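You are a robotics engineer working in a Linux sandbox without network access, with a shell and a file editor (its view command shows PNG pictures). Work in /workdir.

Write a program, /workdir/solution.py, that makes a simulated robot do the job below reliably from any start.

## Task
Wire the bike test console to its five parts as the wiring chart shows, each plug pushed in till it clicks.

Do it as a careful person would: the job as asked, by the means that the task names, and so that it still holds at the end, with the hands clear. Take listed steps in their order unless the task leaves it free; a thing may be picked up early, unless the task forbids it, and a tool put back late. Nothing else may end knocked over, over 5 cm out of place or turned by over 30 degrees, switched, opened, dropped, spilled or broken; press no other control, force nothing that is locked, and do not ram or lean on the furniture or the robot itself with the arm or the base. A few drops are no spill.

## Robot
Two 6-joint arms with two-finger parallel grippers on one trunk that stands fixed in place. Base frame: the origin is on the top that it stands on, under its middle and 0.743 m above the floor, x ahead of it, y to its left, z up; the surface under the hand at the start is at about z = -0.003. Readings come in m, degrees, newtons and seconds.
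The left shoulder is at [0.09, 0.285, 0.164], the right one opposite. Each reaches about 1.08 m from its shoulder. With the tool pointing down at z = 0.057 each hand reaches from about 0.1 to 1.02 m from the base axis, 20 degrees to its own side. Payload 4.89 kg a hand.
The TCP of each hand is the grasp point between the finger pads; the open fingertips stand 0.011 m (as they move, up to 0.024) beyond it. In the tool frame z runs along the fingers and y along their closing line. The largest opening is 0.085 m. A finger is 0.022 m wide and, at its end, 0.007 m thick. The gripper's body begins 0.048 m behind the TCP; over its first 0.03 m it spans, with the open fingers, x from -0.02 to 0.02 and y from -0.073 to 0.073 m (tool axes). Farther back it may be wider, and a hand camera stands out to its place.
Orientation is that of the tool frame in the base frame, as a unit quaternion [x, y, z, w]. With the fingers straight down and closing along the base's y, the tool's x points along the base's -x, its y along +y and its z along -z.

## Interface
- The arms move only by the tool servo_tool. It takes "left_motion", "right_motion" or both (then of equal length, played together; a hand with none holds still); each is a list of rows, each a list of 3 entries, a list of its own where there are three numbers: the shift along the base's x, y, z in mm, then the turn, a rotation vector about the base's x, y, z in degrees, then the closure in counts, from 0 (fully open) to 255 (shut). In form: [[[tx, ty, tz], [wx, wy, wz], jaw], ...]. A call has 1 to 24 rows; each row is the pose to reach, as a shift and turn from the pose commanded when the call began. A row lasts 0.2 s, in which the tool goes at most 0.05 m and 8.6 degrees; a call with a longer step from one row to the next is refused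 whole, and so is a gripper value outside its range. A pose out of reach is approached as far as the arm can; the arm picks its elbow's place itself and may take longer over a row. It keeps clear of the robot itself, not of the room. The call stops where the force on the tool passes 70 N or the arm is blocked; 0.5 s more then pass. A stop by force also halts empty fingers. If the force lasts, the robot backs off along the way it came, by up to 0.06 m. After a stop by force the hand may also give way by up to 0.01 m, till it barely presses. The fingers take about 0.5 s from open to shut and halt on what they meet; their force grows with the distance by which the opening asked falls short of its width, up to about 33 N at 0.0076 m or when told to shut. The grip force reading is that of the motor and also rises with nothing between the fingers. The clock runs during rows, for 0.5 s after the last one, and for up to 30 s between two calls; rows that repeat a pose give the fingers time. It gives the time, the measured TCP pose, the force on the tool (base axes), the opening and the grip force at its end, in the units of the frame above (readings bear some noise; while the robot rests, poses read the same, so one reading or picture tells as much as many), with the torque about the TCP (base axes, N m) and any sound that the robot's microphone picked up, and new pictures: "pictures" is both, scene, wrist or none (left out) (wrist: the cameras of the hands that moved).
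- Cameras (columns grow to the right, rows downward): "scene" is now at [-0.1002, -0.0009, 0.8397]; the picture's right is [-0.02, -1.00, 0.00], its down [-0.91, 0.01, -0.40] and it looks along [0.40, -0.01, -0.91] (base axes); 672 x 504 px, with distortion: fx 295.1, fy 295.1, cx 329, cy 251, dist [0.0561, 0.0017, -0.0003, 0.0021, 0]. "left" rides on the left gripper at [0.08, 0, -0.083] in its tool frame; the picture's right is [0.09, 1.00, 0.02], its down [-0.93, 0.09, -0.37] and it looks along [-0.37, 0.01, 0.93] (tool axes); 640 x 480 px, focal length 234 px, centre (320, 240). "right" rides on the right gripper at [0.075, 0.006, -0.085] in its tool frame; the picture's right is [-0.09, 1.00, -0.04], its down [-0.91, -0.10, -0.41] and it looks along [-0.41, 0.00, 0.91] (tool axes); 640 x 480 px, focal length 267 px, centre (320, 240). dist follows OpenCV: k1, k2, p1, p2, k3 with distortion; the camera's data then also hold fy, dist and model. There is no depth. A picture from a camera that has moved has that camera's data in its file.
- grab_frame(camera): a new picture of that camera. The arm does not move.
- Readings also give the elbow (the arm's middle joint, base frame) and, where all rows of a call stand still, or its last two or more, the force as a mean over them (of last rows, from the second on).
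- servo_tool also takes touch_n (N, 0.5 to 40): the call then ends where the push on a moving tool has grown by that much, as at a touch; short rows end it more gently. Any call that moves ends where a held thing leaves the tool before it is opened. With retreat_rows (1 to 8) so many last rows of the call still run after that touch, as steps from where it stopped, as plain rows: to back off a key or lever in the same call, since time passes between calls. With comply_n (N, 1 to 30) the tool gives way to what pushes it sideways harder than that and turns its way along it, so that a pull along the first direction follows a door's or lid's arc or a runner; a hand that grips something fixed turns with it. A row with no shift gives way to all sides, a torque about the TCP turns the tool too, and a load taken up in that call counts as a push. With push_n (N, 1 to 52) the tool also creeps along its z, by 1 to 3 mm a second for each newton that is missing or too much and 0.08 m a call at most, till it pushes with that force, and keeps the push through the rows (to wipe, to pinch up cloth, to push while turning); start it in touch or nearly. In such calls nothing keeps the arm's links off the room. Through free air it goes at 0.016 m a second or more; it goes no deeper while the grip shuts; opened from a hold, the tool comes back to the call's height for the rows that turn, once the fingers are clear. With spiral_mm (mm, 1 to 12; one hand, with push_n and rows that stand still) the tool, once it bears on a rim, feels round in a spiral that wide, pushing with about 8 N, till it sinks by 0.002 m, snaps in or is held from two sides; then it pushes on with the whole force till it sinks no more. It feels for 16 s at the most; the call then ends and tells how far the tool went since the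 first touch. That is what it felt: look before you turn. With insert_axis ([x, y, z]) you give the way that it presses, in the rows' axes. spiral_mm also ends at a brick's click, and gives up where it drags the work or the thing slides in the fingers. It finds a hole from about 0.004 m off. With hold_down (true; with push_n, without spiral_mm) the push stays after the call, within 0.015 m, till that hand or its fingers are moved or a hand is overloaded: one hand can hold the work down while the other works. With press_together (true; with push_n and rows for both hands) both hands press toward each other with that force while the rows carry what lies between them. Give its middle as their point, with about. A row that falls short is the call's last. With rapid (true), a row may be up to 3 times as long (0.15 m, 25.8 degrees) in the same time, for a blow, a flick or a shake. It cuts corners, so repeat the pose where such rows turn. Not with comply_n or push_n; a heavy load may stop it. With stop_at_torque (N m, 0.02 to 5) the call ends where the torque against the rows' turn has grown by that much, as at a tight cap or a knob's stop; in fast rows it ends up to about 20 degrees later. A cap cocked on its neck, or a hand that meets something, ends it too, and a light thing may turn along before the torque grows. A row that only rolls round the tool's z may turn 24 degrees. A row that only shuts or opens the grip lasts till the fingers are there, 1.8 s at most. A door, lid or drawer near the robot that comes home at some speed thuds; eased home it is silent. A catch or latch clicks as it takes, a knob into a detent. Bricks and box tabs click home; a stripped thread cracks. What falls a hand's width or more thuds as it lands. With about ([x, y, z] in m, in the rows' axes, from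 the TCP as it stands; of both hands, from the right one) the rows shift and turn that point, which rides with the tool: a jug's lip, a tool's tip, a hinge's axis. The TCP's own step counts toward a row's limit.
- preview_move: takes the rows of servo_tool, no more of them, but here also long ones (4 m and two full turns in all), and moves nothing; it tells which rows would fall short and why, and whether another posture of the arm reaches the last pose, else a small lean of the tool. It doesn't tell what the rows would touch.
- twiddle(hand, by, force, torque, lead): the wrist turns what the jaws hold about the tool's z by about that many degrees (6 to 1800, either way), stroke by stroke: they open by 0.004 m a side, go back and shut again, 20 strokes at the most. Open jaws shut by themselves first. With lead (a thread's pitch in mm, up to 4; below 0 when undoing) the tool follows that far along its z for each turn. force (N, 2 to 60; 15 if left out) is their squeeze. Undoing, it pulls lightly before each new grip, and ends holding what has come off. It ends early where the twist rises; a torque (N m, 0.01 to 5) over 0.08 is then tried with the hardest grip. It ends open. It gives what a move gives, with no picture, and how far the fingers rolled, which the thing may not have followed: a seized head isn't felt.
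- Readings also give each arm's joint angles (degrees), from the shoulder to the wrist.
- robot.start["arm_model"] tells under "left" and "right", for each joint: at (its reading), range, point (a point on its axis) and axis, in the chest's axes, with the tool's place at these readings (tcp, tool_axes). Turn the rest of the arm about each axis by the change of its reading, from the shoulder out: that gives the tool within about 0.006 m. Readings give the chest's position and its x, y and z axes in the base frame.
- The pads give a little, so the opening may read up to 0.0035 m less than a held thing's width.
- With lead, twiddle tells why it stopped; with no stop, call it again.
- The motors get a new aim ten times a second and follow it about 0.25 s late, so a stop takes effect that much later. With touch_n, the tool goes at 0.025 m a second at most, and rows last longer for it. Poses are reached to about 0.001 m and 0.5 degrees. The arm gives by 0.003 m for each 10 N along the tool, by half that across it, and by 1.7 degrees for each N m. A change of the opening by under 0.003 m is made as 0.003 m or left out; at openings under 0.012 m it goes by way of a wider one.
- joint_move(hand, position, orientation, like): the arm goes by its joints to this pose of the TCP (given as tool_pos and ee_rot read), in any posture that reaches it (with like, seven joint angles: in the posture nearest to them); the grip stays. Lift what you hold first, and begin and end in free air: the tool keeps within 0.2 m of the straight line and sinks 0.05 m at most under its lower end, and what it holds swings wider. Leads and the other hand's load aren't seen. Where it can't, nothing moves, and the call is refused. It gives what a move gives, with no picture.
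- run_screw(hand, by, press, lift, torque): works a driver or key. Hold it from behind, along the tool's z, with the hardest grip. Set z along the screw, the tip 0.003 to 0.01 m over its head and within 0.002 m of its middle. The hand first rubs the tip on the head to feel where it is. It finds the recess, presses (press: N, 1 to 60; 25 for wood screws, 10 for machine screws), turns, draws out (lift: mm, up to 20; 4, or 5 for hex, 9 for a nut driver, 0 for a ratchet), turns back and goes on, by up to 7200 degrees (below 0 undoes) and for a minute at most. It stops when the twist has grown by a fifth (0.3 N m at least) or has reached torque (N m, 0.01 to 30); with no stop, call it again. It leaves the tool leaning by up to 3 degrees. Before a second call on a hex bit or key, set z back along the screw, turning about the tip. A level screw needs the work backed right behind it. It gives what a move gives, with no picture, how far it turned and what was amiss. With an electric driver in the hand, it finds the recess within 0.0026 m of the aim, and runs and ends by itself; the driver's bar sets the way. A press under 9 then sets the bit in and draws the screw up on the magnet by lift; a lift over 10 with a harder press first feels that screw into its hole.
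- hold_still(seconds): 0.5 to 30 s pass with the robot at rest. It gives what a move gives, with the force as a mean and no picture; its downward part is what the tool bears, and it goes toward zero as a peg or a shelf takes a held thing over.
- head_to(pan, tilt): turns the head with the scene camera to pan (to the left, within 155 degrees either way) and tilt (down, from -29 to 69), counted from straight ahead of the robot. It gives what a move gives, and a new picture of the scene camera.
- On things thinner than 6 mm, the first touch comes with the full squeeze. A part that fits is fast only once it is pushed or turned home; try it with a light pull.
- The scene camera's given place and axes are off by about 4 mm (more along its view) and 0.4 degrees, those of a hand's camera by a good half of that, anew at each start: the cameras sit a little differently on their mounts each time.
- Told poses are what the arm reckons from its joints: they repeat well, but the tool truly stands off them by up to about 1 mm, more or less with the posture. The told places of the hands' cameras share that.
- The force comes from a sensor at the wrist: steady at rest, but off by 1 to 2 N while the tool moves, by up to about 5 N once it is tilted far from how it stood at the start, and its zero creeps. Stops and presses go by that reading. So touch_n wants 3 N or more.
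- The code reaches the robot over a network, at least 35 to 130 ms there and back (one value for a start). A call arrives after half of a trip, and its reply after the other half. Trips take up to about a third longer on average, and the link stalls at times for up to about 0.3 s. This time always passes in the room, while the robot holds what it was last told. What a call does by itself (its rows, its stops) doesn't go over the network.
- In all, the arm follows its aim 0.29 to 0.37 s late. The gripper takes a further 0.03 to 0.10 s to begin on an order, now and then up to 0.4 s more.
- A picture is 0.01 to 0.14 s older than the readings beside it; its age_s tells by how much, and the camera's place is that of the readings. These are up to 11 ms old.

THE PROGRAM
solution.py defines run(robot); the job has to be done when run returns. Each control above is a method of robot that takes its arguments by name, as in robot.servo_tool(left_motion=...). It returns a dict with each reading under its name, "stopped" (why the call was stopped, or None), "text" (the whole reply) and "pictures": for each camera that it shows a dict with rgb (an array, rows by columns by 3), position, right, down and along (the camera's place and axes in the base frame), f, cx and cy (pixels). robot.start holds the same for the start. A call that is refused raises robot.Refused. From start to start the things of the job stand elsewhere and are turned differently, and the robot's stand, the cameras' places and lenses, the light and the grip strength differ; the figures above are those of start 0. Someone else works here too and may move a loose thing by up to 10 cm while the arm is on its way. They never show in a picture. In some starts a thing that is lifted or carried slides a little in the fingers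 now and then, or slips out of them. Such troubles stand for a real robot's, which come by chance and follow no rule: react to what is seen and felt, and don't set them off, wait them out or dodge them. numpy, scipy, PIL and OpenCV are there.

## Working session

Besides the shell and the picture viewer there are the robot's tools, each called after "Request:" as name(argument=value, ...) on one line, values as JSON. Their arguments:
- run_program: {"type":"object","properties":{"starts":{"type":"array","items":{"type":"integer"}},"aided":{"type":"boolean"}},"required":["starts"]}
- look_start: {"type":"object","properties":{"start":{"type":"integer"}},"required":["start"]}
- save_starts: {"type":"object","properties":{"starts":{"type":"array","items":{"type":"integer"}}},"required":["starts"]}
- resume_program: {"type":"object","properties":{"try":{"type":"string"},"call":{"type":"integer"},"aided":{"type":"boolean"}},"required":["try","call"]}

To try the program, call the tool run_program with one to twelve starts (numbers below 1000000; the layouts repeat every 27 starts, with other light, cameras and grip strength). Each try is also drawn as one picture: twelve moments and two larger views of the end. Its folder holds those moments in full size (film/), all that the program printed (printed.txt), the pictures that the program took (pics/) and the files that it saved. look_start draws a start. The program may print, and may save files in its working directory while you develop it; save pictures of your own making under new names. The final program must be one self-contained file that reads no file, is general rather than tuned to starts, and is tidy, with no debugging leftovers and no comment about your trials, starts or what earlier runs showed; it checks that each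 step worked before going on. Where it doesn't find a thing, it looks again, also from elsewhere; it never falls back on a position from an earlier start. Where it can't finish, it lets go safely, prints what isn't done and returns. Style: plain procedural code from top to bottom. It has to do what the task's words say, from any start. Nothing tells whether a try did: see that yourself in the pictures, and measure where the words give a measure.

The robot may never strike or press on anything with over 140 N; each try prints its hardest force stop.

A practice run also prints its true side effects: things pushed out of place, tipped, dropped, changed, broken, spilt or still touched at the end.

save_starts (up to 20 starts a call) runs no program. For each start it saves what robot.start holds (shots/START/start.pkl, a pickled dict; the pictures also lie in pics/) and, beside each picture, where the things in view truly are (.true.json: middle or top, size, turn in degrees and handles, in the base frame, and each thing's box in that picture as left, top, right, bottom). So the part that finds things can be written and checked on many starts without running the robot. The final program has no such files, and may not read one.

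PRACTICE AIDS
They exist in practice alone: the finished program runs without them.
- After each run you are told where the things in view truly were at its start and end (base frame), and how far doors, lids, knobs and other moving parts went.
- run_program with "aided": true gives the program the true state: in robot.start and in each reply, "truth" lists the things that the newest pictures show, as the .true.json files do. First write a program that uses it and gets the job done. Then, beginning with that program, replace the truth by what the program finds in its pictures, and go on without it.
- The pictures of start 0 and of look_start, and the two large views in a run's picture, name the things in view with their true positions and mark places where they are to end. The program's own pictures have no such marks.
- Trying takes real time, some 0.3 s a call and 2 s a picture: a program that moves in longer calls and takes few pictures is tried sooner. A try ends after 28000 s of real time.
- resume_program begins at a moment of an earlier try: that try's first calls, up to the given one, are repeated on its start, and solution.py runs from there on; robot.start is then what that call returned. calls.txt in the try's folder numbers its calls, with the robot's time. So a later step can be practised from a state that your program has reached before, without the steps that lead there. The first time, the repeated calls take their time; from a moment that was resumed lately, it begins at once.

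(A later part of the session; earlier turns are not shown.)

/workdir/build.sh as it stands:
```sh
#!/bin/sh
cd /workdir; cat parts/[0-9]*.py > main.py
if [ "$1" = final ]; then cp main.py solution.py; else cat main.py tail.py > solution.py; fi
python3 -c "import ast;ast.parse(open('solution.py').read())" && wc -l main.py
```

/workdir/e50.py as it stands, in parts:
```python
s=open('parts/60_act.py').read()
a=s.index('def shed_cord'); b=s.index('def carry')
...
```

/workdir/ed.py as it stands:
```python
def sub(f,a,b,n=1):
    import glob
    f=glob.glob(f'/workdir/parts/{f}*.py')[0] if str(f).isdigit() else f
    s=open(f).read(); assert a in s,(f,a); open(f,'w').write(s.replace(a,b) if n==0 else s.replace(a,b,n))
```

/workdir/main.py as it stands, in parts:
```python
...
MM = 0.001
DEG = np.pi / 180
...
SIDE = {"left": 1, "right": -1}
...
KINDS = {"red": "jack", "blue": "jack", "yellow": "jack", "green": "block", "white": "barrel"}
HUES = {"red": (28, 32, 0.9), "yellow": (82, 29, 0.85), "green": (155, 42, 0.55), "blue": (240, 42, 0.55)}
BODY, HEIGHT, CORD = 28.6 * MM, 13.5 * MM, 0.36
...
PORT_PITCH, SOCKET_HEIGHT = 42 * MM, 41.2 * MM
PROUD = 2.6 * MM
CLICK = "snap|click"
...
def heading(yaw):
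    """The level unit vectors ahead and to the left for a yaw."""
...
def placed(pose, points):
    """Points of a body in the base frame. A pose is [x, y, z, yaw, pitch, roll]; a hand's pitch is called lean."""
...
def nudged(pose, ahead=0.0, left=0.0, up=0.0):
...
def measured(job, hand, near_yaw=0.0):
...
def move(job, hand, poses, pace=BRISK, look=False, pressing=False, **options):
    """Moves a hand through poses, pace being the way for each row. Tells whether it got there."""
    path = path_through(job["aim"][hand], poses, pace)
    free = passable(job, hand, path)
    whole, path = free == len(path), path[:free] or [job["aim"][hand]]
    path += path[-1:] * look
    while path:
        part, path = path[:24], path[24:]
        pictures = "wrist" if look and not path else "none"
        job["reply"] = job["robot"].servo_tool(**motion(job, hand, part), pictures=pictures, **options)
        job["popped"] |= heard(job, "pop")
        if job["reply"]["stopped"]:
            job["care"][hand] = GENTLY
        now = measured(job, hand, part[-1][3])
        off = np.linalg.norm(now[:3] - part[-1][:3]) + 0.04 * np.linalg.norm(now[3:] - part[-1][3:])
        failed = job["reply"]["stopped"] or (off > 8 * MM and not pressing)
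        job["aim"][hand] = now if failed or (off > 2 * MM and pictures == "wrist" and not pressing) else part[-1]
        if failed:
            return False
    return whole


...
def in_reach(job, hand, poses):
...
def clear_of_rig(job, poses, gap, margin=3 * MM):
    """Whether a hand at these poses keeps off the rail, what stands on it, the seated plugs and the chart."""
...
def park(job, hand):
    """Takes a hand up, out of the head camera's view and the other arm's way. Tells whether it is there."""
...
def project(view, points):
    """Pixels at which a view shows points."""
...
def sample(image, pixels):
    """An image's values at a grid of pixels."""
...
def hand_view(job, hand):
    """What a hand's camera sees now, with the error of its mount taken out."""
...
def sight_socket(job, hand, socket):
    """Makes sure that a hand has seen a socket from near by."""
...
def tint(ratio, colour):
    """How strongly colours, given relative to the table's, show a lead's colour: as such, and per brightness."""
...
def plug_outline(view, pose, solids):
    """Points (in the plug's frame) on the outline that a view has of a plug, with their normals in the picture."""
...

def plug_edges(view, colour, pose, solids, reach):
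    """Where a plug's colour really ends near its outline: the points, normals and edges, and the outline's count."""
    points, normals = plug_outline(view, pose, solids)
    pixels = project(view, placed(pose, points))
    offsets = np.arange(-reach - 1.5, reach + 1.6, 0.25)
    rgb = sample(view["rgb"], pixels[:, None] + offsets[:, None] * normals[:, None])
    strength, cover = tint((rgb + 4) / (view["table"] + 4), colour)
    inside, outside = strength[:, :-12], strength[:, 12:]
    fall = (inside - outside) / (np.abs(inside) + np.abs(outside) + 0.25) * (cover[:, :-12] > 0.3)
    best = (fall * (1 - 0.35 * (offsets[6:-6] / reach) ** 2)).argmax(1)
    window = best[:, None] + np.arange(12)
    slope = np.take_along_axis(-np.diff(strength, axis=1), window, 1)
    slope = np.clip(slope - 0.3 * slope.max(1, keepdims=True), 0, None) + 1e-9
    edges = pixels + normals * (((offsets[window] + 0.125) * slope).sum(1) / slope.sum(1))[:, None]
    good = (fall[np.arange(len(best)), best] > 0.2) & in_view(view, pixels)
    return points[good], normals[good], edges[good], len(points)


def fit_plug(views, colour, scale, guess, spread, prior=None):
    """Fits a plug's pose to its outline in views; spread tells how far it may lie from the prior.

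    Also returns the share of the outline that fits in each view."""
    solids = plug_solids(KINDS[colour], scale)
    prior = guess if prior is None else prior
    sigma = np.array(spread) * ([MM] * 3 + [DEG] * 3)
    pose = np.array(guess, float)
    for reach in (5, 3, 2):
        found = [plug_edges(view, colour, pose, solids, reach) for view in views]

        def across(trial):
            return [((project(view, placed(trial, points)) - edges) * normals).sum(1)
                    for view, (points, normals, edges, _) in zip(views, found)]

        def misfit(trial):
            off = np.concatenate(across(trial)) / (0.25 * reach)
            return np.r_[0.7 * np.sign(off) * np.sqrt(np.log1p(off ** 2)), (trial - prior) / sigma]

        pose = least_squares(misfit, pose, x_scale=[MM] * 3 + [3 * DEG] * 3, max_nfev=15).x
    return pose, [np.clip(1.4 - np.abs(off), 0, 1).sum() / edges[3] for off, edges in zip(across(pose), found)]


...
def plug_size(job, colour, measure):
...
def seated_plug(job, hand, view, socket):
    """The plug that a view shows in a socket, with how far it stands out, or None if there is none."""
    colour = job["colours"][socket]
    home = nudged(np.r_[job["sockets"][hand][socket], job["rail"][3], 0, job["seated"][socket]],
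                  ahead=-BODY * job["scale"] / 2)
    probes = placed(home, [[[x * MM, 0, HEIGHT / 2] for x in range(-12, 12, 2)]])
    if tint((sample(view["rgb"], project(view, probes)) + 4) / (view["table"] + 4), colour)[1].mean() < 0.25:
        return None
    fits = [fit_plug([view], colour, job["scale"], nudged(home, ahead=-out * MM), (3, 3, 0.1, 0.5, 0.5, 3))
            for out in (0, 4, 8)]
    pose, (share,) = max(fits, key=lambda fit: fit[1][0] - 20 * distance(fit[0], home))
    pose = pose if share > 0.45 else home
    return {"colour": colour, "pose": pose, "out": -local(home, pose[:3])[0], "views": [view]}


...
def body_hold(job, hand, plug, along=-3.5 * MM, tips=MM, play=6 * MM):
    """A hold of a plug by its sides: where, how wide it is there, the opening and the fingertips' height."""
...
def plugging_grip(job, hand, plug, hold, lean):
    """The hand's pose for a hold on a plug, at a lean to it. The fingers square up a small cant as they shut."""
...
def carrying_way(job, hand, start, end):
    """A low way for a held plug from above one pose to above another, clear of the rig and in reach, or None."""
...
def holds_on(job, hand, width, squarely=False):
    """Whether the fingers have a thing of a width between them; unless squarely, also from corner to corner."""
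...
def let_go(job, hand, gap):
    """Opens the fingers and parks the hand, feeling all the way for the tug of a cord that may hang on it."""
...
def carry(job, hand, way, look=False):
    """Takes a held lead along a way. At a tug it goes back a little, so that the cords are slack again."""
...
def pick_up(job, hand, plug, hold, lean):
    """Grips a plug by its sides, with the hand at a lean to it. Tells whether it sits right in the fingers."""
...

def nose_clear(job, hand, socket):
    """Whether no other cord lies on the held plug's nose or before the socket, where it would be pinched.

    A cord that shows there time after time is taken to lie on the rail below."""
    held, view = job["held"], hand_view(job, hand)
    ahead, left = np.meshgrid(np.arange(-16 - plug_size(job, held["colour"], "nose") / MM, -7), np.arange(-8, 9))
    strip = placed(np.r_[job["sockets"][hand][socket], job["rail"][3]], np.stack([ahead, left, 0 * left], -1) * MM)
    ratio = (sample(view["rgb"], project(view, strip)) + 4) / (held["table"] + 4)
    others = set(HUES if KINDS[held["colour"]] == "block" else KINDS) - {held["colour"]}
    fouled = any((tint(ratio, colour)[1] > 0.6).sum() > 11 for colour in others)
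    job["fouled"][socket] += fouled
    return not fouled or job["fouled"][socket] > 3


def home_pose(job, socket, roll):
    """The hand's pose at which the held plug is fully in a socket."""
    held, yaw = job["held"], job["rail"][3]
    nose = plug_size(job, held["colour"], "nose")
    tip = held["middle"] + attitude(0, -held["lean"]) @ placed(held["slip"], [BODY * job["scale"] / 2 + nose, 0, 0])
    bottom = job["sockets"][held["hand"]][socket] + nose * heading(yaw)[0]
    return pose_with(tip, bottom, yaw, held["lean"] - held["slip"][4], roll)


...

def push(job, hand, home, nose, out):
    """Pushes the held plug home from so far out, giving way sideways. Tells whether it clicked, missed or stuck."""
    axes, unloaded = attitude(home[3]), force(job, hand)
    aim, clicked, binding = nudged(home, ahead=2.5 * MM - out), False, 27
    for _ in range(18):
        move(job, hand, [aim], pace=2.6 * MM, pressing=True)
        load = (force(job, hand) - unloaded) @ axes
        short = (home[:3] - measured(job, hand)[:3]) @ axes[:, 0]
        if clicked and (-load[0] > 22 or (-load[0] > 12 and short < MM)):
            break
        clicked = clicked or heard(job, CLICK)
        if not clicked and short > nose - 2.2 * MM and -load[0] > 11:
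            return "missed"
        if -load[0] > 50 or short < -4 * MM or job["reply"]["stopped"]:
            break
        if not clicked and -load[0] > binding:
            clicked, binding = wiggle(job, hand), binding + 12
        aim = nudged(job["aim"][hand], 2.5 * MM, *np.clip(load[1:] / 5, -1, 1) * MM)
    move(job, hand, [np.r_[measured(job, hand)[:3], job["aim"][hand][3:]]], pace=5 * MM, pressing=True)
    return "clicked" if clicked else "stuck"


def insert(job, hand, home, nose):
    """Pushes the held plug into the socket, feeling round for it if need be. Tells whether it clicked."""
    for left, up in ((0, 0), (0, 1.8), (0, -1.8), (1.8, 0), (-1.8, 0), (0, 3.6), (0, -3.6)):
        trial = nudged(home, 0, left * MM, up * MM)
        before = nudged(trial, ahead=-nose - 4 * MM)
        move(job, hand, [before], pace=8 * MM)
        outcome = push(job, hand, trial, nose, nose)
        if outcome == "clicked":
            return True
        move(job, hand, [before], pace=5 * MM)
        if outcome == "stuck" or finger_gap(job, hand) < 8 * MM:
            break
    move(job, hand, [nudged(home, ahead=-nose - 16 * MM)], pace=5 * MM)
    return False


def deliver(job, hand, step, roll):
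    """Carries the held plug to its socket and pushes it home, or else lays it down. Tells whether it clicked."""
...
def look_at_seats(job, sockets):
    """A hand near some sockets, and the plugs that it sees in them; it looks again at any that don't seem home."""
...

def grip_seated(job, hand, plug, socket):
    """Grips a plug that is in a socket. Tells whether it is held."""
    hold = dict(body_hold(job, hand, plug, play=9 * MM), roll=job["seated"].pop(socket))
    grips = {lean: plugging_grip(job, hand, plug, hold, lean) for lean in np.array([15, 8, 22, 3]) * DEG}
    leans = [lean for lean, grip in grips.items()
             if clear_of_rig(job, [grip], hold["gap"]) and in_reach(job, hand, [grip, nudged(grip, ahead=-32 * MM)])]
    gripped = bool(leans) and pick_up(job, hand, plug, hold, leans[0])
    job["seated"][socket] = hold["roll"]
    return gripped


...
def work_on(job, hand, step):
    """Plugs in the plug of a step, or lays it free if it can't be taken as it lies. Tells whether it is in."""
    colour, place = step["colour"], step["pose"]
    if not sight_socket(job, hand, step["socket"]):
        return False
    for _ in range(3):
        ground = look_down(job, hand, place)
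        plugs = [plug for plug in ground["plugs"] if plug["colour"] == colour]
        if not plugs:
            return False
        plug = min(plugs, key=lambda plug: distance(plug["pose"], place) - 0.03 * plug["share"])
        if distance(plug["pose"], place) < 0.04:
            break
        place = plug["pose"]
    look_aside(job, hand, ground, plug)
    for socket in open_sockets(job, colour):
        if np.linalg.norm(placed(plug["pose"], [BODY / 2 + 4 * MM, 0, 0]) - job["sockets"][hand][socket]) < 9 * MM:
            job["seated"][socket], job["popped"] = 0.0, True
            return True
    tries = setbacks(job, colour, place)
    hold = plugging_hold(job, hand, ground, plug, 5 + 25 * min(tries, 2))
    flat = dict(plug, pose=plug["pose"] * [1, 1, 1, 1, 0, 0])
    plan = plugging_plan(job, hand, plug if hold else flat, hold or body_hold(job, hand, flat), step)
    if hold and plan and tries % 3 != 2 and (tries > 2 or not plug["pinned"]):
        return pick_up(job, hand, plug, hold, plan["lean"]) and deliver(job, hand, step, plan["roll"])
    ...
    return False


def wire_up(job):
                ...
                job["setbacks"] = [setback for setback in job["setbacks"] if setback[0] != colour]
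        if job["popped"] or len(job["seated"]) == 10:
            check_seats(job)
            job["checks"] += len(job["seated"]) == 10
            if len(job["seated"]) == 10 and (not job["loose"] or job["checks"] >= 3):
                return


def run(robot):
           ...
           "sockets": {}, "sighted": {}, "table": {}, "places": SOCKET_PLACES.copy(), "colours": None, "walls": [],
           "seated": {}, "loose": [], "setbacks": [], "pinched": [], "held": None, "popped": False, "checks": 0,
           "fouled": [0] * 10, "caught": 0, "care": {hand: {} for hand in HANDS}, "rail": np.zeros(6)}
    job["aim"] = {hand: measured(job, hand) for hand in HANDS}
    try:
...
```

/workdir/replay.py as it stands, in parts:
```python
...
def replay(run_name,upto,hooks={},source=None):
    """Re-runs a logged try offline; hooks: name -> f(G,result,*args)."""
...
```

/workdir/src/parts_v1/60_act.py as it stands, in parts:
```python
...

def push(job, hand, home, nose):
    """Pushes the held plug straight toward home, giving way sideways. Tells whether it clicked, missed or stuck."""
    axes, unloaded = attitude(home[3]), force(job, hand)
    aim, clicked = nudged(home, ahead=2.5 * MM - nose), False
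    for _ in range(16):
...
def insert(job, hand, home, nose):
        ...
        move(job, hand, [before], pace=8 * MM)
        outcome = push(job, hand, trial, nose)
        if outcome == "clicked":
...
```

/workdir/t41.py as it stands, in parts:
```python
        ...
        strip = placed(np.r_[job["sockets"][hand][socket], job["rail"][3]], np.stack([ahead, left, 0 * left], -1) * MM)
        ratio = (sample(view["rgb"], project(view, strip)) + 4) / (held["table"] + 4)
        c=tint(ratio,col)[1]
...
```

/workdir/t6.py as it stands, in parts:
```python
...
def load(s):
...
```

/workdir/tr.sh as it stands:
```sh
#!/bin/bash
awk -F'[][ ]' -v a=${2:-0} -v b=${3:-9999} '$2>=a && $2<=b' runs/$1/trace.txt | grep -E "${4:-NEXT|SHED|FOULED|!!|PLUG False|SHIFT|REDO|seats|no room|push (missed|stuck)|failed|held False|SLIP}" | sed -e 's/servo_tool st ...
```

```bash
cd /workdir && for k in 1.3 1.45 1.6; do echo == $k; sed "s|ratio = (sample|ratio = $k * (sample|" t41.py > t42.py; python3 t42.py | head -11 | cut -c1-230; done
```

```text
== 1.3
red [(0, '101', 57), (0, '101', 603), (0, '101', 698), (0, '101', 766)]
blue [(32, '135', 568), (0, '101', 505), (0, '101', 538), (0, '101', 566)]
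yellow [(0, '101', 92), (0, '101', 310), (0, '102', 67), (0, '102', 141)]
green [(0, '101', 128), (0, '101', 410), (0, '102', 567), (0, '102', 599)]
white [(48, '135', 254), (8, '155', 86), (4, '139', 74), (3, '110', 232)]
[('blue', 0, 101, '156', 255), ('blue', 0, 86, '102', 325), ('blue', 0, 65, '101', 538), ('blue', 0, 10, '138', 323), ('yellow', 0, 5, '135', 197), ('yellow', 0, 5, '144', 83)]
[[0.23 0.86 0.76 0.61]
 [0.54 1.03 0.92 0.79]
 [0.65 1.15 1.05 0.89]
 [0.8  1.3  1.18 1.03]
 [0.99 1.5  1.39 1.24]]
== 1.45
red [(0, '101', 57), (0, '101', 603), (0, '101', 698), (0, '101', 766)]
blue [(32, '135', 568), (0, '101', 505), (0, '101', 538), (0, '101', 566)]
yellow [(1, '144', 83), (0, '101', 92), (0, '101', 310), (0, '102', 67)]
green [(0, '101', 128), (0, '101', 410), (0, '102', 567), (0, '102', 599)]
white [(27, '135', 254), (12, '101', 174), (8, '110', 232), (8, '138', 134)]
[('blue', 0, 102, '156', 255), ('blue', 0, 86, '102', 325), ('blue', 0, 67, '101', 538), ('blue', 0, 16, '138', 323), ('yellow', 0, 5, '135', 197), ('yellow', 1, 5, '144', 83)]
[[0.43 0.96 0.85 0.68]
 [0.66 1.15 1.03 0.88]
 [0.79 1.28 1.17 0.99]
 [0.98 1.45 1.31 1.15]
 [1.   1.68 1.55 1.38]]
== 1.6
red [(0, '101', 57), (0, '101', 603), (0, '101', 698), (0, '101', 766)]
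blue [(32, '135', 568), (0, '101', 505), (0, '101', 538), (0, '101', 566)]
yellow [(1, '144', 83), (0, '101', 92), (0, '101', 310), (0, '102', 67)]
green [(0, '101', 128), (0, '101', 410), (0, '102', 567), (0, '102', 599)]
white [(2, '110', 232), (0, '101', 174), (0, '101', 241), (0, '102', 35)]
[('blue', 0, 103, '156', 255), ('blue', 0, 88, '102', 325), ('blue', 0, 67, '101', 538), ('blue', 0, 23, '138', 323), ('yellow', 0, 6, '135', 197), ('red', 0, 6, '137', 37)]
[[0.61 1.06 0.93 0.75]
 [0.79 1.26 1.13 0.97]
 [0.97 1.41 1.29 1.1 ]
 [1.   1.6  1.45 1.27]
 [1.   1.85 1.71 1.52]]
```

```bash
cd /workdir && for k in 10 12 14; do echo == $k; sed -e "s|ratio = (sample|ratio = 1.6 * (sample|" -e "s|own=((c>0.6).*|own=(c[:,$k:]>0.6).sum()|" t41.py > t42.py; python3 t42.py | head -5 | cut -c1-230; done
```

```text
== 10
red [(253, '101', 698), (58, '155', 798), (53, '135', 89), (52, '155', 930)]
blue [(114, '135', 568), (33, '101', 538), (30, '138', 323), (27, '102', 353)]
yellow [(24, '24', 90), (12, '137', 248), (7, '141', 443), (3, '148', 178)]
green [(4, '136', 513), (1, '138', 490), (0, '101', 128), (0, '101', 410)]
white [(40, '136', 156), (39, '115', 234), (39, '24', 123), (26, '155', 119)]
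== 12
red [(219, '101', 698), (26, '155', 798), (23, '135', 89), (23, '155', 930)]
blue [(99, '135', 568), (7, '101', 538), (3, '102', 353), (1, '138', 323)]
yellow [(0, '101', 92), (0, '101', 310), (0, '102', 67), (0, '102', 141)]
green [(0, '101', 128), (0, '101', 410), (0, '102', 567), (0, '102', 599)]
white [(12, '115', 234), (12, '136', 156), (11, '24', 123), (4, '135', 254)]
== 14
red [(185, '101', 698), (1, '135', 89), (0, '101', 57), (0, '101', 603)]
blue [(72, '135', 568), (0, '101', 505), (0, '101', 538), (0, '101', 566)]
yellow [(0, '101', 92), (0, '101', 310), (0, '102', 67), (0, '102', 141)]
green [(0, '101', 128), (0, '101', 410), (0, '102', 567), (0, '102', 599)]
white [(0, '101', 174), (0, '101', 241), (0, '102', 35), (0, '102', 241)]
```

```bash
cd /workdir && cat > e52.py <<'EOF'
from ed import sub
sub(10,'PROUD = 2.6 * MM','PROUD = 1.7 * MM')
sub(10,'job["popped"] |= heard','job["in_doubt"] |= heard')
sub(41,'''def plug_edges(view, colour, pose, solids, reach):''','''def plug_edges(view, colour, pose, solids, reach, front):''')
sub(41,'''    points, normals = plug_outline(view, pose, solids)
''','''    points, normals = plug_outline(view, pose, solids)
    points, normals = points[points[:, 0] < front], normals[points[:, 0] < front]
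''')
sub(41,'''def fit_plug(views, colour, scale, guess, spread, prior=None):
    """Fits a plug's pose to its outline in views; spread tells how far it may lie from the prior.
''','''def fit_plug(views, colour, scale, guess, spread, prior=None, front=BODY):
    """Fits a plug's pose to its outline in views, as far ahead as front; spread is how far it may lie from the prior.
''')
sub(41,'solids, reach) for view in views]','solids, reach, front) for view in views]')
sub(42,'''    """The plug that a view shows in a socket, with how far it stands out, or None if there is none."""''',
'''    """The plug that a view shows in a socket, with how far its rear stands out, or None if there is none."""''')
sub(42,'''    fits = [fit_plug([view], colour, job["scale"], nudged(home, ahead=-out * MM), (3, 3, 0.1, 0.5, 0.5, 3))
            for out in (0, 4, 8)]''','''    fits = [fit_plug([view], colour, job["scale"], nudged(home, ahead=-out * MM), (3, 3, 0.1, 0.5, 0.5, 3),
                     front=8 * MM) for out in (0, 4, 8)]''')
s=open('parts/60_act.py').read()
a=s.index('def nose_clear'); b=s.index('def home_pose')
s=s[:a]+'''def nose_clear(job, hand, socket):
    """Whether no cord lies on the held plug's nose or before the socket, where it would be pinched.

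    A cord that shows there time after time is taken to lie on the rail below."""
    held, view = job["held"], hand_view(job, hand)
    ahead, left = np.meshgrid(np.arange(-16 - plug_size(job, held["colour"], "nose") / MM, -5), np.arange(-8, 9))
    strip = placed(np.r_[job["sockets"][hand][socket], job["rail"][3]], np.stack([ahead, left, 0 * left], -1) * MM)
    shaded_table = 0.625 * (held["table"] + 4)
    ratio = (sample(view["rgb"], project(view, strip)) + 4) / shaded_table
    for colour in HUES if KINDS[held["colour"]] == "block" else KINDS:
        beyond_body = 14 if colour == held["colour"] else 0
        if (tint(ratio[:, beyond_body:], colour)[1] > 0.6).sum() > (30 if colour == "white" else 11):
            job["fouled"].append(socket)
            return job["fouled"].count(socket) > 6
    return True


'''+s[b:]
a=s.index('def grip_seated')
s=s[:a]+'''def unplug(job, hand, plug, socket):
    """Grips a plug that is in a socket and draws it out. Tells whether it is out and held."""
    hold = dict(body_hold(job, hand, plug, play=9 * MM), roll=job["seated"].pop(socket))
    grips = {lean: plugging_grip(job, hand, plug, hold, lean) for lean in np.array([15, 8, 22, 3]) * DEG}
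    leans = [lean for lean, grip in grips.items()
             if clear_of_rig(job, [grip], hold["gap"]) and in_reach(job, hand, [grip, nudged(grip, ahead=-32 * MM)])]
    job["in_doubt"] = True
    if leans and pick_up(job, hand, plug, hold, leans[0]):
        move(job, hand, [nudged(job["aim"][hand], ahead=-30 * MM)], pace=2.5 * MM)
        if holds_on(job, hand, hold["width"]):
            return True
        let_go(job, hand, hold["gap"])
    job["seated"][socket] = hold["roll"]
    return False


def check_seats(job):
    """Looks whether the plugs are still in their sockets. Those that stand out are plugged in anew."""
    job["in_doubt"], job["loose"] = False, []
    for group in (range(5), (5, 6), (7, 8, 9)):
        sockets = [socket for socket in group if socket in job["seated"]]
        if not sockets:
            continue
        hand, plugs = look_at_seats(job, sockets)
        for socket, plug in zip(sockets, plugs):
            if plug is None:
                del job["seated"][socket]
            elif plug["out"] > PROUD and job["reseated"].count(socket) >= 2:
                job["loose"].append(socket)
            elif plug["out"] > PROUD:
                job["reseated"].append(socket)
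                if unplug(job, hand, plug, socket):
                    deliver(job, hand, {"socket": socket, "draw": False}, job["held"]["roll"])
        park(job, hand)


def redo_lead(job, colour):
    """Unplugs the one seated end of a lead whose other end can't be had, lifts the lead out by it and lays it anew."""
    socket = next(socket for socket in job["seated"] if job["colours"][socket] == colour)
    hand, (plug,) = look_at_seats(job, [socket])
    if plug is None:
        del job["seated"][socket]
    elif sight_socket(job, hand, socket % 5 + 5) and unplug(job, hand, plug, socket):
        aloft = np.array([0.26, 0.14 * SIDE[hand], CORD + 0.11, job["rail"][3], job["held"]["lean"], 0])
        way = carrying_way(job, hand, job["aim"][hand], aloft)
        lifted = way and carry(job, hand, way)
        deliver(job, hand, {"socket": socket % 5 + 5, "draw": not lifted}, 0.0)
    park(job, hand)


'''
open('parts/60_act.py','w').write(s)
sub(60,'''def push(job, hand, home, nose, out):
    """Pushes the held plug home from so far out, giving way sideways. Tells whether it clicked, missed or stuck."""''','''def push(job, hand, home, nose):
    """Pushes the held plug home, giving way sideways. Tells whether it clicked, missed or stuck."""''')
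sub(60,'ahead=2.5 * MM - out)','ahead=2.5 * MM - nose)')
sub(60,'push(job, hand, trial, nose, nose)','push(job, hand, trial, nose)')
sub(70,'job["seated"][socket], job["popped"] = 0.0, True','job["seated"][socket], job["in_doubt"] = 0.0, True')
sub(70,'''        if job["popped"] or len(job["seated"]) == 10:
            check_seats(job)
            job["checks"] += len(job["seated"]) == 10
            if len(job["seated"]) == 10 and (not job["loose"] or job["checks"] >= 3):
''','''        if job["in_doubt"] or len(job["seated"]) == 10:
            check_seats(job)
            if len(job["seated"]) == 10 and not job["in_doubt"]:
''')
sub(70,'''"held": None, "popped": False, "checks": 0,
           "fouled": [0] * 10,''','''"fouled": [], "reseated": [], "held": None,
           "in_doubt": False,''')
EOF
python3 e52.py; ./build.sh; grep -n 'popped\|"checks"\|grip_seated' main.py; awk 'length>120{print FILENAME": "FNR}' parts/*.py
cat > t43.py <<'EOF'
import pickle,sys,glob,numpy as np,cv2
exec(open('main.py').read())
R=[];F=[]
for f in sorted(glob.glob('view/ds_*.pkl')):
    D=pickle.load(open(f,'rb'))
    for e in D['pre']:
        job,hand=e['job'],e['hand']; job['fouled']=[]
        socket=np.linalg.norm(job['sockets'][hand]-measured(job,hand)[:3],axis=1).argmin()
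        if e['ok'] and not nose_clear(job,hand,socket): F.append((e['run'],e['n']))
    for e in D['seat'][-10:]:
        v=dict(e['view'],rgb=e['view']['rgb'].astype(np.float32)); job=e['job']; s=e['socket']; h=e['hand']; row=[]
        for d in range(4):
            p=seated_plug(job,h,v,s); row.append(99 if p is None else p['out']*1000)
            job['sockets'][h][s]+=0.003*heading(job['rail'][3])[0]
        R.append(row)
print(F); print(np.percentile(R,[0,1,5,50,95,99,100],axis=0).round(1))
EOF
python3 t43.py
```

```text
1545 main.py
[('022_start101', 538), ('022_start101', 698), ('022_start102', 325), ('035_start135', 568), ('035_start156', 255)]
[[-0.9  1.6  1.1 -3.2]
 [-0.7  1.9  4.9  7.7]
 [-0.5  2.2  5.1  8. ]
 [ 0.1  2.9  5.8  8.8]
 [ 0.7  3.5  6.4  9.4]
 [ 1.3  4.   6.9  9.8]
 [ 2.4  4.9  8.2 11.3]]
```

```bash
cd /workdir && cat > e53.py <<'EOF'
from ed import sub
sub(60,'''            elif plug["out"] > PROUD and job["reseated"].count(socket) >= 2:
                job["loose"].append(socket)
            elif plug["out"] > PROUD:
                job["reseated"].append(socket)
                if unplug(job, hand, plug, socket):
''','''            elif plug["out"] > PROUD:
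                job["loose"].append(socket)
                job["reseated"].append(socket)
                if job["reseated"].count(socket) <= 2 and unplug(job, hand, plug, socket):
''')
EOF
python3 e53.py; ./build.sh; python3 snap.py 035_start135 591 'job["overview"]=overview(job); go_on(job)'; sed -n 588,594p runs/035_start135/calls.txt | cut -c1-120
```

```text
1544 main.py
{0: np.float64(0.0), 5: np.float64(0.0), 4: np.float64(0.0), 2: np.float64(0.0), 9: np.float64(-0.4363323129985824), 7: np.float64(0.0), 8: np.float64(0.0), 3: np.float64(0.0), 6: np.float64(0.0), 1: np.float64(0.0)} {'left': 0.085, 'right': np.float64(0.02306040841775593)} None
588 1178.8 s servo_tool
589 1187.0 s servo_tool
590 1195.2 s servo_tool
591 1198.6 s servo_tool
592 1202.5 s servo_tool
593 1206.1 s servo_tool
594 1209.4 s servo_tool
```

Request:
resume_program(try="035_start135", call=591)

```text
start 135: the program ran to its end; ended at 1369 s after 75 calls; force stops 0; side effects: none; picture: runs/036_start135/film.png
truly, at the start (base frame, m): red lead middle [0.278, 0.323, -0.001]; red plug middle [0.428, 0.386, 0.003], turned -64.0 degrees; red plug middle [0.335, 0.306, 0.003], turned -47.0 degrees; blue lead middle [0.164, 0.104, 0.001]; blue plug middle [0.268, 0.125, 0.003], turned -104.0 degrees; blue plug middle [0.275, 0.053, 0.003], turned -95.0 degrees; yellow lead middle [0.173, -0.257, -0.001]; yellow plug middle [0.31, -0.249, 0.004], turned -59.0 degrees; yellow plug middle [0.248, -0.307, 0.003], turned -107.0 degrees; green lead middle [0.125, 0.201, 0.0]; green plug middle [0.211, 0.237, 0.003], turned -100.0 degrees; green plug middle [0.266, 0.146, 0.004], turned -94.0 degrees; white lead middle [0.179, -0.064, -0.001]; white plug middle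 [0.291, -0.071, 0.003], turned -98.0 degrees; white plug middle [0.288, -0.098, 0.003], turned -104.0 degrees; wiring chart middle [0.591, -0.013, 0.211], turned -101.0 degrees
truly, at the end (base frame, m): red lead middle [0.324, 0.247, 0.013]; red plug middle [0.448, 0.351, 0.037], turned -101.0 degrees; red plug middle [0.401, 0.107, 0.037], turned -101.0 degrees; blue lead middle [0.376, 0.11, 0.016]; blue plug middle [0.393, 0.067, 0.037], turned -101.0 degrees; blue plug middle [0.424, 0.234, 0.037], turned -101.0 degrees; yellow lead middle [0.26, -0.044, 0.013]; yellow plug middle [0.385, 0.027, 0.037], turned -101.0 degrees; yellow plug middle [0.348, -0.159, 0.037], turned -102.0 degrees; green lead middle [0.251, -0.108, 0.015]; green plug middle [0.377, -0.013, 0.037], turned -101.0 degrees; green plug middle [0.33, -0.247, 0.037], turned -102.0 degrees; white lead middle [0.248, -0.179, 0.015]; white plug middle [0.367, -0.052, 0.037], turned -100.0 degrees; white plug middle [0.31, -0.34, 0.037], turned -102.0 degrees
All ten plugs clicked and are seen in their sockets.
```

```bash
cd /workdir && cut -c1-150 runs/036_start135/trace.txt; python3 pics.py 036_start135 5 0.55 1-45
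```

```text
[4 t1206] seats left {0: 0.1, 1: 2.2, 2: 0.5, 3: -0.1, 4: -0.4}
[9 t1209]     hover [39.7  0.0  0.0] [0.85, 0.8] 
[11 t1212]   !! servo_tool stopped in row 10 (left hand): the force on the tool changed by as much as was asked; the commanded pose now lies on the ro
[15 t1218]     take True lean 15 step 0 w/gap/tips [13.1 22.1 27.5] read 13.1
[17 t1218]   !! servo_tool None ['heard: pop']
[19 t1225]     held True [-0.4 -1.4  4.3] -> [-0.3 -2.8  3.9] 0.75   
[19 t1225]   FOULED
[30 t1267]   PLUG False
[31 t1271] seats left {5: 0.1, 6: 1.0}
[33 t1278] seats right {7: 0.4, 8: 0.1, 9: -0.3}
[38 t1281] NEXT blue [-144, 64, -4] -> 1 left  0.0
[39 t1285]   look [('b', -143, 60, -4, 0.99)]
[44 t1290]     hover [ 7.4 -5.5 -0.0] [0.99, 1.0, 0.97] 
[50 t1301]     take True lean 2 step 0 w/gap/tips [13.1 24.1  1.0] read 13.1
[54 t1310]     held True [ 1.2 -1.5  2.6] -> [ 2.2 -3.1  3.4] 0.7   hole [0.0 0.0]
[64 t1320]     push clicked  -12.6/2 -12.1/9 -7.9/3 -5.9/6 -4.7/11 -2.6/10 -0.0/11* -0.0/17 -0.1/2 side [0.1 1.2] [ 0.3 -0.8]
[69 t1348]   PLUG True
[70 t1352] seats left {0: 0.2, 1: 0.3, 2: 0.2, 3: 0.1, 4: -0.3}
[72 t1359] seats left {5: 0.8, 6: 1.6}
[74 t1365] seats right {7: 0.3, 8: -0.1, 9: -0.5}
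```

View /workdir/view/a.png

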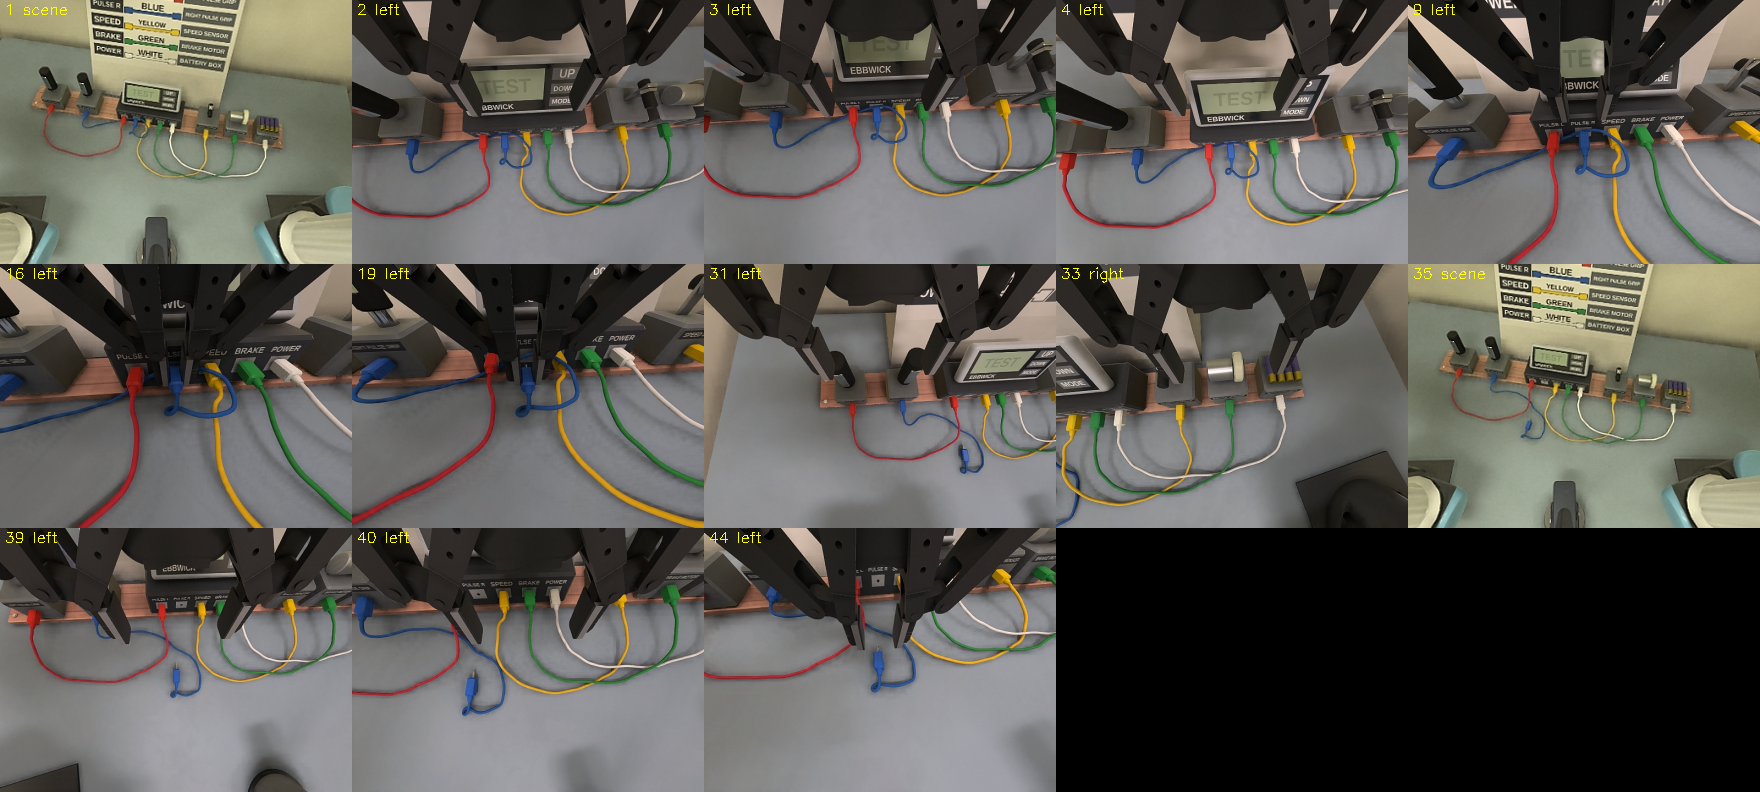

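```bash
cd /workdir && W=125 ./tr.sh 035_start155 0 9999 'NEXT|SHED|FOULED|PLUG False|SHIFT|REDO|no room|push (missed|stuck)|failed|held False|take' | cut -c1-110 | tail -n +22
```

```text
[426 t647]     take True lean 0 step 6 w/gap/tips [ 3.5 14.0  0.5] read 3.2
[434 t694]   SHIFT True  to [-111, -170, 13]
[438 t694] NEXT green [-202, 184, -47] -> 8 right  0.0
[450 t717]     take True lean 8 step 0 w/gap/tips [16.5 27.5  1.0] read 16.5
[477 t784] NEXT green [-170, 62, 103] -> 3 right  0.7
[479 t791]   no room [ 7.7 -0.0 -0.0]
[488 t804]     take True lean 0 step 4 w/gap/tips [ 3.5 14.0  0.5] read 2.5
[495 t840]   SHIFT True  to [-111, -170, 13]
[499 t840] NEXT green [-202, 18, 110] -> 3 right  0.0
[501 t846]   no room [ 7.3 -0.0 -0.0]
[511 t861]     take True lean 0 step 0 w/gap/tips [16.5 22.5  1.0] read 16.8
[518 t895]   SHIFT True  to [-111, -170, 13]
[522 t895] NEXT green [-168, 8, 88] -> 3 right  0.7
[524 t902]   no room [ 7.2 -0.0 -0.0]
[534 t916]     take True lean 0 step 0 w/gap/tips [16.5 22.5  1.0] read 16.5
[541 t953]   SHIFT True  to [-111, -170, 13]
[545 t953] NEXT green [-224, -36, 125] -> 3 right  0.7
[547 t959]   no room [  9.0 -10.7  -0.0]
[557 t972]     take True lean 0 step 0 w/gap/tips [16.5 22.5  1.0] read 16.5
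[564 t1009]   SHIFT True  to [-111, -170, 13]
[568 t1009] NEXT green [-204, -118, 155] -> 3 right  0.7
[579 t1029]     take True lean 8 step 0 w/gap/tips [16.5 22.5  4.6] read 17.3
[587 t1046]     push missed  -13.0/6 -12.5/15 side [-0.4  0.4] [0.5 4.7]
[613 t1090] NEXT red [-212, 76, 88] -> 5 left DRAW 0.5
[620 t1101]     pick_up failed (array([ 2.2,  0.2, -1.4,  0.5, -1.2,  0.7]), np.float64(0.7912674866813535))
[626 t1105] NEXT red [-212, 76, 88] -> 5 left DRAW 0.5
[633 t1116]     pick_up failed (array([ 2.2,  0.2, -1.4,  0.5, -1.2,  0.7]), np.float64(0.7912674866813535))
[639 t1120] NEXT red [-136, 16, 73] -> 5 left DRAW 3.2
[641 t1127]   no room [ 7.1 -5.7 -0.0]
[652 t1141]     take True lean 0 step 0 w/gap/tips [13.5 19.5  1.0] read 13.5
[659 t1176]   SHIFT True  to [-191, 181, 13]
[664 t1176] NEXT red [-166, 18, 88] -> 5 left DRAW 2.5
[671 t1187]     pick_up failed (array([ 2.2,  0.2, -1.4,  0.5, -1.2,  0.7]), np.float64(0.7912674866813535))
[677 t1191] NEXT red [-166, 18, 88] -> 5 left DRAW 2.5
[684 t1203]     pick_up failed (array([ 2.2,  0.2, -1.4,  0.5, -1.2,  0.7]), np.float64(0.7912674866813535))
[693 t1207] NEXT red [-212, 76, 88] -> 5 right DRAW 0.5
[707 t1233]     take True lean 0 step 0 w/gap/tips [13.5 19.5  1.0] read 13.5
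[715 t1280]   SHIFT True  to [-111, -170, 13]
[720 t1280] NEXT red [-242, 120, 118] -> 5 left DRAW 0.5
[727 t1292]     pick_up failed (array([ 2.2,  0.2, -1.4,  0.5, -1.2,  0.7]), np.float64(0.7912674866813535))
[733 t1296] NEXT red [-242, 120, 118] -> 5 left DRAW 0.5
[740 t1309]     pick_up failed (array([ 2.2,  0.2, -1.4,  0.5, -1.2,  0.7]), np.float64(0.7912674866813535))
[749 t1313] NEXT red [-242, 120, 118] -> 5 right DRAW 0.5
[762 t1335]     take True lean 0 step 0 w/gap/tips [13.5 19.5  1.0] read 13.5
[770 t1382]   SHIFT True  to [-111, -170, 13]
[775 t1382] NEXT red [-204, 128, 95] -> 5 left DRAW 0.5
[788 t1403]     take True lean 15 step 0 w/gap/tips [13.5 24.5  1.0] read 13.5
[815 t1469] NEXT red [-52, 50, 58] -> 0 left  0.7
[817 t1476]   no room [ 14.7 -30.2   0.0]
[823 t1488]     take True lean 0 step 20 w/gap/tips [ 3.5 14.0  0.5] read 2.5
[831 t1524]   SHIFT False goal to [-191, 181, 13]
[833 t1524] NEXT red [-54, 48, 80] -> 0 left  0.7
[835 t1531]   no room [ 17.5 -39.6  19.1]
[841 t1544]     take True lean 0 step 23 w/gap/tips [ 3.5 14.0  0.5] read 2.5
[849 t1580]   SHIFT False goal to [-191, 181, 13]
[851 t1580] NEXT red [-60, 12, -130] -> 0 left  0.7
[853 t1587]   no room [ 15.3 -31.9 -16.8]
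[859 t1599]     take True lean 0 step 32 w/gap/tips [ 3.5 14.0  0.5] read 2.0
[867 t1639]   SHIFT True goal to [-191, 181, 13]
[871 t1639] NEXT red [-114, 170, -145] -> 0 left  0.0
[879 t1656]     take False lean 8 step 0 w/gap/tips [13.5 24.5  1.0] read 24.8
[884 t1684]     pick_up failed (array([ 1.5,  0.2,  0.3, -0.2,  1.2, -0.1]), np.float64(0.7957755439645319))
[888 t1684] NEXT red [-98, 174, -130] -> 0 left  0.0
[890 t1691]   no room [ 6.7 -0.0 -0.0]
[900 t1702]     take True lean 0 step 0 w/gap/tips [13.5 19.5  1.0] read 13.5
[907 t1737]   SHIFT True  to [-191, 181, 13]
[916 t1752]     take True lean 15 step 0 w/gap/tips [13.5 22.6 28.3] read 13.5
[945 t1843] REDO red
[955 t1866] NEXT red [-262, 156, -25] -> 0 left  0.0
[968 t1887]     take True lean -26 step 0 w/gap/tips [13.5 27.5  3.7] read 13.5
```

```bash
cd /workdir && python3 - <<'EOF'
import pickle,re
st,log=pickle.load(open('runs/035_start155/log.pkl','rb'))
for i in list(range(614,622))+list(range(724,728)):
    n,k,q=log[i-1]
    ex=[l[:260] for l in q['text'].split('\n') if not re.match(r'(left|right)_|chest|head|clock|picture',l)]
    m=k.get('left_motion'); print(i,n,m and len(m),m and [[round(x) for x in y] for y in m[-1][:2]],q.get('left_tool_pos'),q.get('left_joint angles'),ex[:3])
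EOF
./tr.sh 035_start155 613 622 .; grep -h -c 'hover None' runs/0{22,35}*/trace.txt | tr '\n' ' '
```

```text
614 servo_tool 14 [[-13, -104, -464], [2, 15, -13]] [0.2863, 0.0759, 0.1563] [34.3, -1.2, 0.0, 117.7, 102.5, 84.6, 21.1] ["left joints allow a turn about the tool's z of: [190.0, -150.0]"]
615 servo_tool 6 [[106, -20, -50], [0, 0, 0]] [0.3922, 0.0556, 0.1059] [29.7, 13.9, 0.0, 108.9, 108.4, 85.7, 16.6] ["left joints allow a turn about the tool's z of: [190.0, -150.0]"]
616 preview_move 2 [[-140, 20, -83], [18, -28, 90]] None None ['every row is in reach']
617 preview_move 2 [[104, 233, -48], [-7, -29, 0]] None None ['every row is in reach']
618 preview_move 7 [[33, 403, -22], [7, -30, 49]] None None ['every row is in reach']
619 preview_move 4 [[73, 240, -22], [-7, -29, 0]] None None ['every row is in reach']
620 servo_tool 16 [[-140, 20, -28], [18, -28, 90]] [0.2523, 0.0769, 0.0783] [48.4, 4.1, 0.0, 127.4, 122.2, 101.9, 128.3] ["left joints allow a turn about the tool's z of: [300.0, -40.0]"]
621 servo_tool 15 [[47, 104, 542], [-10, 13, -79]] [0.299, 0.18, 0.6199] [22.0, -8.8, 0.0, 53.6, 44.8, 90.2, 22.0] ["left joints allow a turn about the tool's z of: [190.0, -150.0]"]
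724 preview_move 2 [[122, 145, -48], [-7, -29, 0]] None None ['every row is in reach']
725 preview_move 6 [[51, 315, -22], [7, -30, 49]] None None ['every row is in reach']
726 preview_move 4 [[91, 152, -22], [-7, -29, 0]] None None ['every row is in reach']
727 servo_tool 20 [[-136, -17, -28], [25, -25, 113]] [0.2384, 0.126, 0.0782] [42.2, -1.8, 0.0, 132.4, 118.0, 98.6, 146.9] ["left joints allow a turn about the tool's z of: [320.0, -20.0]"]
[613 t1090] NEXT red [-212, 76, 88] -> 5 left DRAW 0.5
[614 t1094]   look [('r', -214, 78, 91, 0.99)]
[620 t1101]     hover None [0.71, 0.96, 0.33] 
[620 t1101]     pick_up failed (array([ 2.2,  0.2, -1.4,  0.5, -1.2,  0.7]), np.float64(0.7912674866813535))
2 0 1 0 0 0 0 0 0 0 0 0 0 0 0 0 0 0 0 0 6 0 
```

```bash
cd /workdir && grep -H 'hover None' runs/0{22,35}*/trace.txt | cut -c6-; grep -h ' hover \[' runs/0{22,35}*/trace.txt | sed 's/.*, //; s/\].*//' | sort -n | head -30 | tr '\n' ' '; python3 pics.py 035_start155 3 0.9 620 671 727
```

```text
022_start101/trace.txt:[657 t1221]     hover None [0.69, 0.07, 0.0] 
022_start101/trace.txt:[678 t1265]     hover None [0.54, 0.0, 0.0] 
022_start103/trace.txt:[192 t349]     hover None [0.99, 0.95] 
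035_start155/trace.txt:[620 t1101]     hover None [0.71, 0.96, 0.33] 
035_start155/trace.txt:[633 t1116]     hover None [0.98, 0.96, 0.12] 
035_start155/trace.txt:[671 t1187]     hover None [0.71, 0.93, 0.31] 
035_start155/trace.txt:[684 t1203]     hover None [0.98, 0.98, 0.16] 
035_start155/trace.txt:[727 t1292]     hover None [0.88, 0.97, 0.24] 
035_start155/trace.txt:[740 t1309]     hover None [0.76, 0.97, 0.35] 
0.0 0.0 0.0 0.0 0.0 0.07 0.07 0.09 0.1 0.11 0.12 0.13 0.13 0.15 0.15 0.17 0.21 0.22 0.25 0.27 0.27 0.29 0.3 0.3 0.31 0.32 0.32 0.33 0.34 0.34 
```

View /workdir/view/a.png

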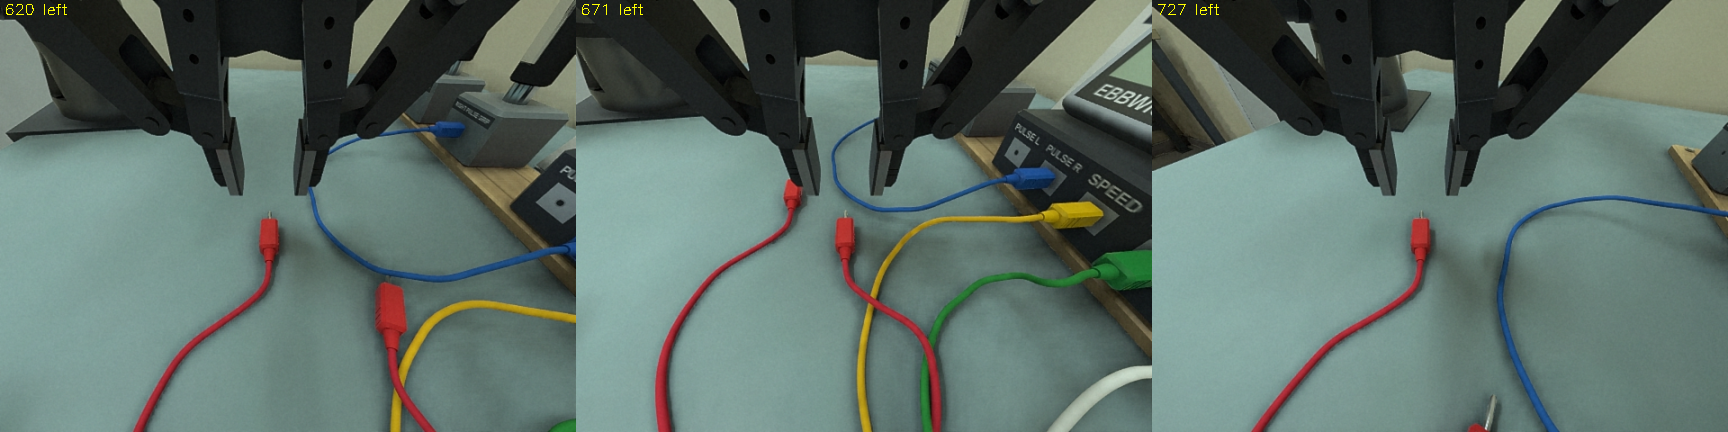

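```bash
cd /workdir && grep -h mount runs/035_start155/trace.txt; cat > t44.py <<'EOF'
from replay import replay
import pickle,numpy as np,cv2
D=[]
def h(G,r,job,hand,views,colour,guess):
    if len(views)==3: D.append((len(G['_LOG']),views,colour,guess,r,{k:job[k] for k in ('scale','table','rail')},hand))
G=replay('035_start155',741,{'fit_lying':h}); ims=[]
np.set_printoptions(precision=3)
for n,views,colour,guess,r,job,hand in D:
    v=views[-1]
    best=max((G['fit_plug']([v],colour,job['scale'],G['nudged'](guess,a*.001,0),(10,10,.1,10,1,1)) for a in (-8,-4,0,4,8)),key=lambda f:f[1])
    print(n,hand,colour,np.round(r[1],2),v['table'],'alone',np.round(best[1],2),np.round(G['local'](guess,best[0][:3])*1000,1),round(np.degrees(guess[3])))
    if n in(620,633,727):
        im=v['rgb'].astype(np.uint8)[...,::-1]; px=G['project'](v,G['placed'](guess,np.vstack(G['plug_solids']('jack',job['scale'])))); x,y=px.mean(0).astype(int)
        im=cv2.resize(im[y-45:y+45,x-45:x+45],None,fx=4,fy=4)
        for p in (px-[x-45,y-45])*4+1.5: cv2.circle(im,tuple(p.astype(int)),1,(255,255,0),-1)
        ims.append(im[::-1,::-1])
cv2.imwrite('view/a.png',np.hstack(ims))
EOF
python3 t44.py
```

```text
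[4 t12] mount [-0.1  2.7 -0.1 -0.0  0.1 -0.0] 0.94
[10 t29] mount [-0.1 -1.0  2.6 -0.0  0.1 -0.0] 0.96
25 right yellow [1.000 0.990 1.000] [124.000 141.000 141.000] alone [1.000] [0.400 0.300 0.000] -4
75 right white [0.880 0.670 0.800] [120.000 139.000 140.000] alone [0.850] [ 0.100  0.200 -0.000] -29
109 right white [0.900 0.570 0.780] [105.000 119.000 119.000] alone [0.810] [ 0.400 -0.100 -0.000] 46
142 right yellow [0.990 0.980 0.990] [128.000 147.000 148.000] alone [0.990] [-0.200 -0.200  0.000] -65
180 left blue [0.960 0.810 0.950] [121.000 150.000 146.000] alone [0.990] [ 0.400 -0.600 -0.000] -35
203 left blue [0.990 0.970 0.980] [120.000 150.000 143.000] alone [1.000] [ 0.800 -0.700  0.000] -27
244 left blue [0.930 0.970 0.930] [ 99.000 127.000 120.000] alone [0.980] [ 1.200 -1.200  0.000] -70
339 right green [0.990 0.960 0.870] [88.000 99.000 98.000] alone [0.890] [ 0.100 -0.100 -0.000] -17
422 right green [0.980 0.680 0.650] [ 99.500 110.000 110.000] alone [0.640] [-1.000 -0.600 -0.000] -59
444 right green [0.980 1.000 0.940] [103.000 114.000 112.000] alone [0.980] [-0.700 -0.500 -0.000] -64
484 right green [0.940 0.840 0.900] [100.000 114.000 116.000] alone [0.920] [-0.200  0.500 -0.000] 91
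506 right green [0.990 0.970 0.960] [111.000 127.000 128.000] alone [0.990] [ 0.500  0.300 -0.000] 97
529 right green [0.990 0.970 0.960] [105.000 120.000 121.000] alone [0.980] [0.500 0.100 0.000] 78
552 right green [0.970 0.960 0.780] [125.000 139.000 140.000] alone [0.750] [-2.800  0.500 -0.500] 110
574 right green [0.970 0.920 0.930] [ 92.000 103.000 102.000] alone [0.900] [-0.500 -0.100 -0.000] 140
620 left red [0.980 0.960 0.120] [109.000 133.000 126.000] alone [1.000] [0.700 1.800 0.000] 79
633 left red [0.980 0.960 0.150] [120.000 146.000 139.000] alone [0.990] [0.500 1.700 0.000] 79
647 left red [0.760 0.960 0.550] [122.000 146.000 138.000] alone [0.990] [0.500 1.500 0.100] 59
671 left red [0.990 0.960 0.110] [114.000 140.000 133.000] alone [0.990] [0.800 1.800 0.000] 74
684 left red [0.980 0.970 0.180] [127.500 155.500 148.000] alone [0.980] [0.400 1.500 0.000] 74
702 right red [0.980 0.970 0.990] [117.000 133.000 133.000] alone [0.990] [ 0.000  0.500 -0.000] 79
727 left red [0.880 0.970 0.240] [105.000 129.000 122.000] alone [0.990] [0.900 1.600 0.000] 103
740 left red [0.960 0.960 0.170] [107.000 131.000 125.000] alone [1.000] [0.400 1.800 0.000] 103
```

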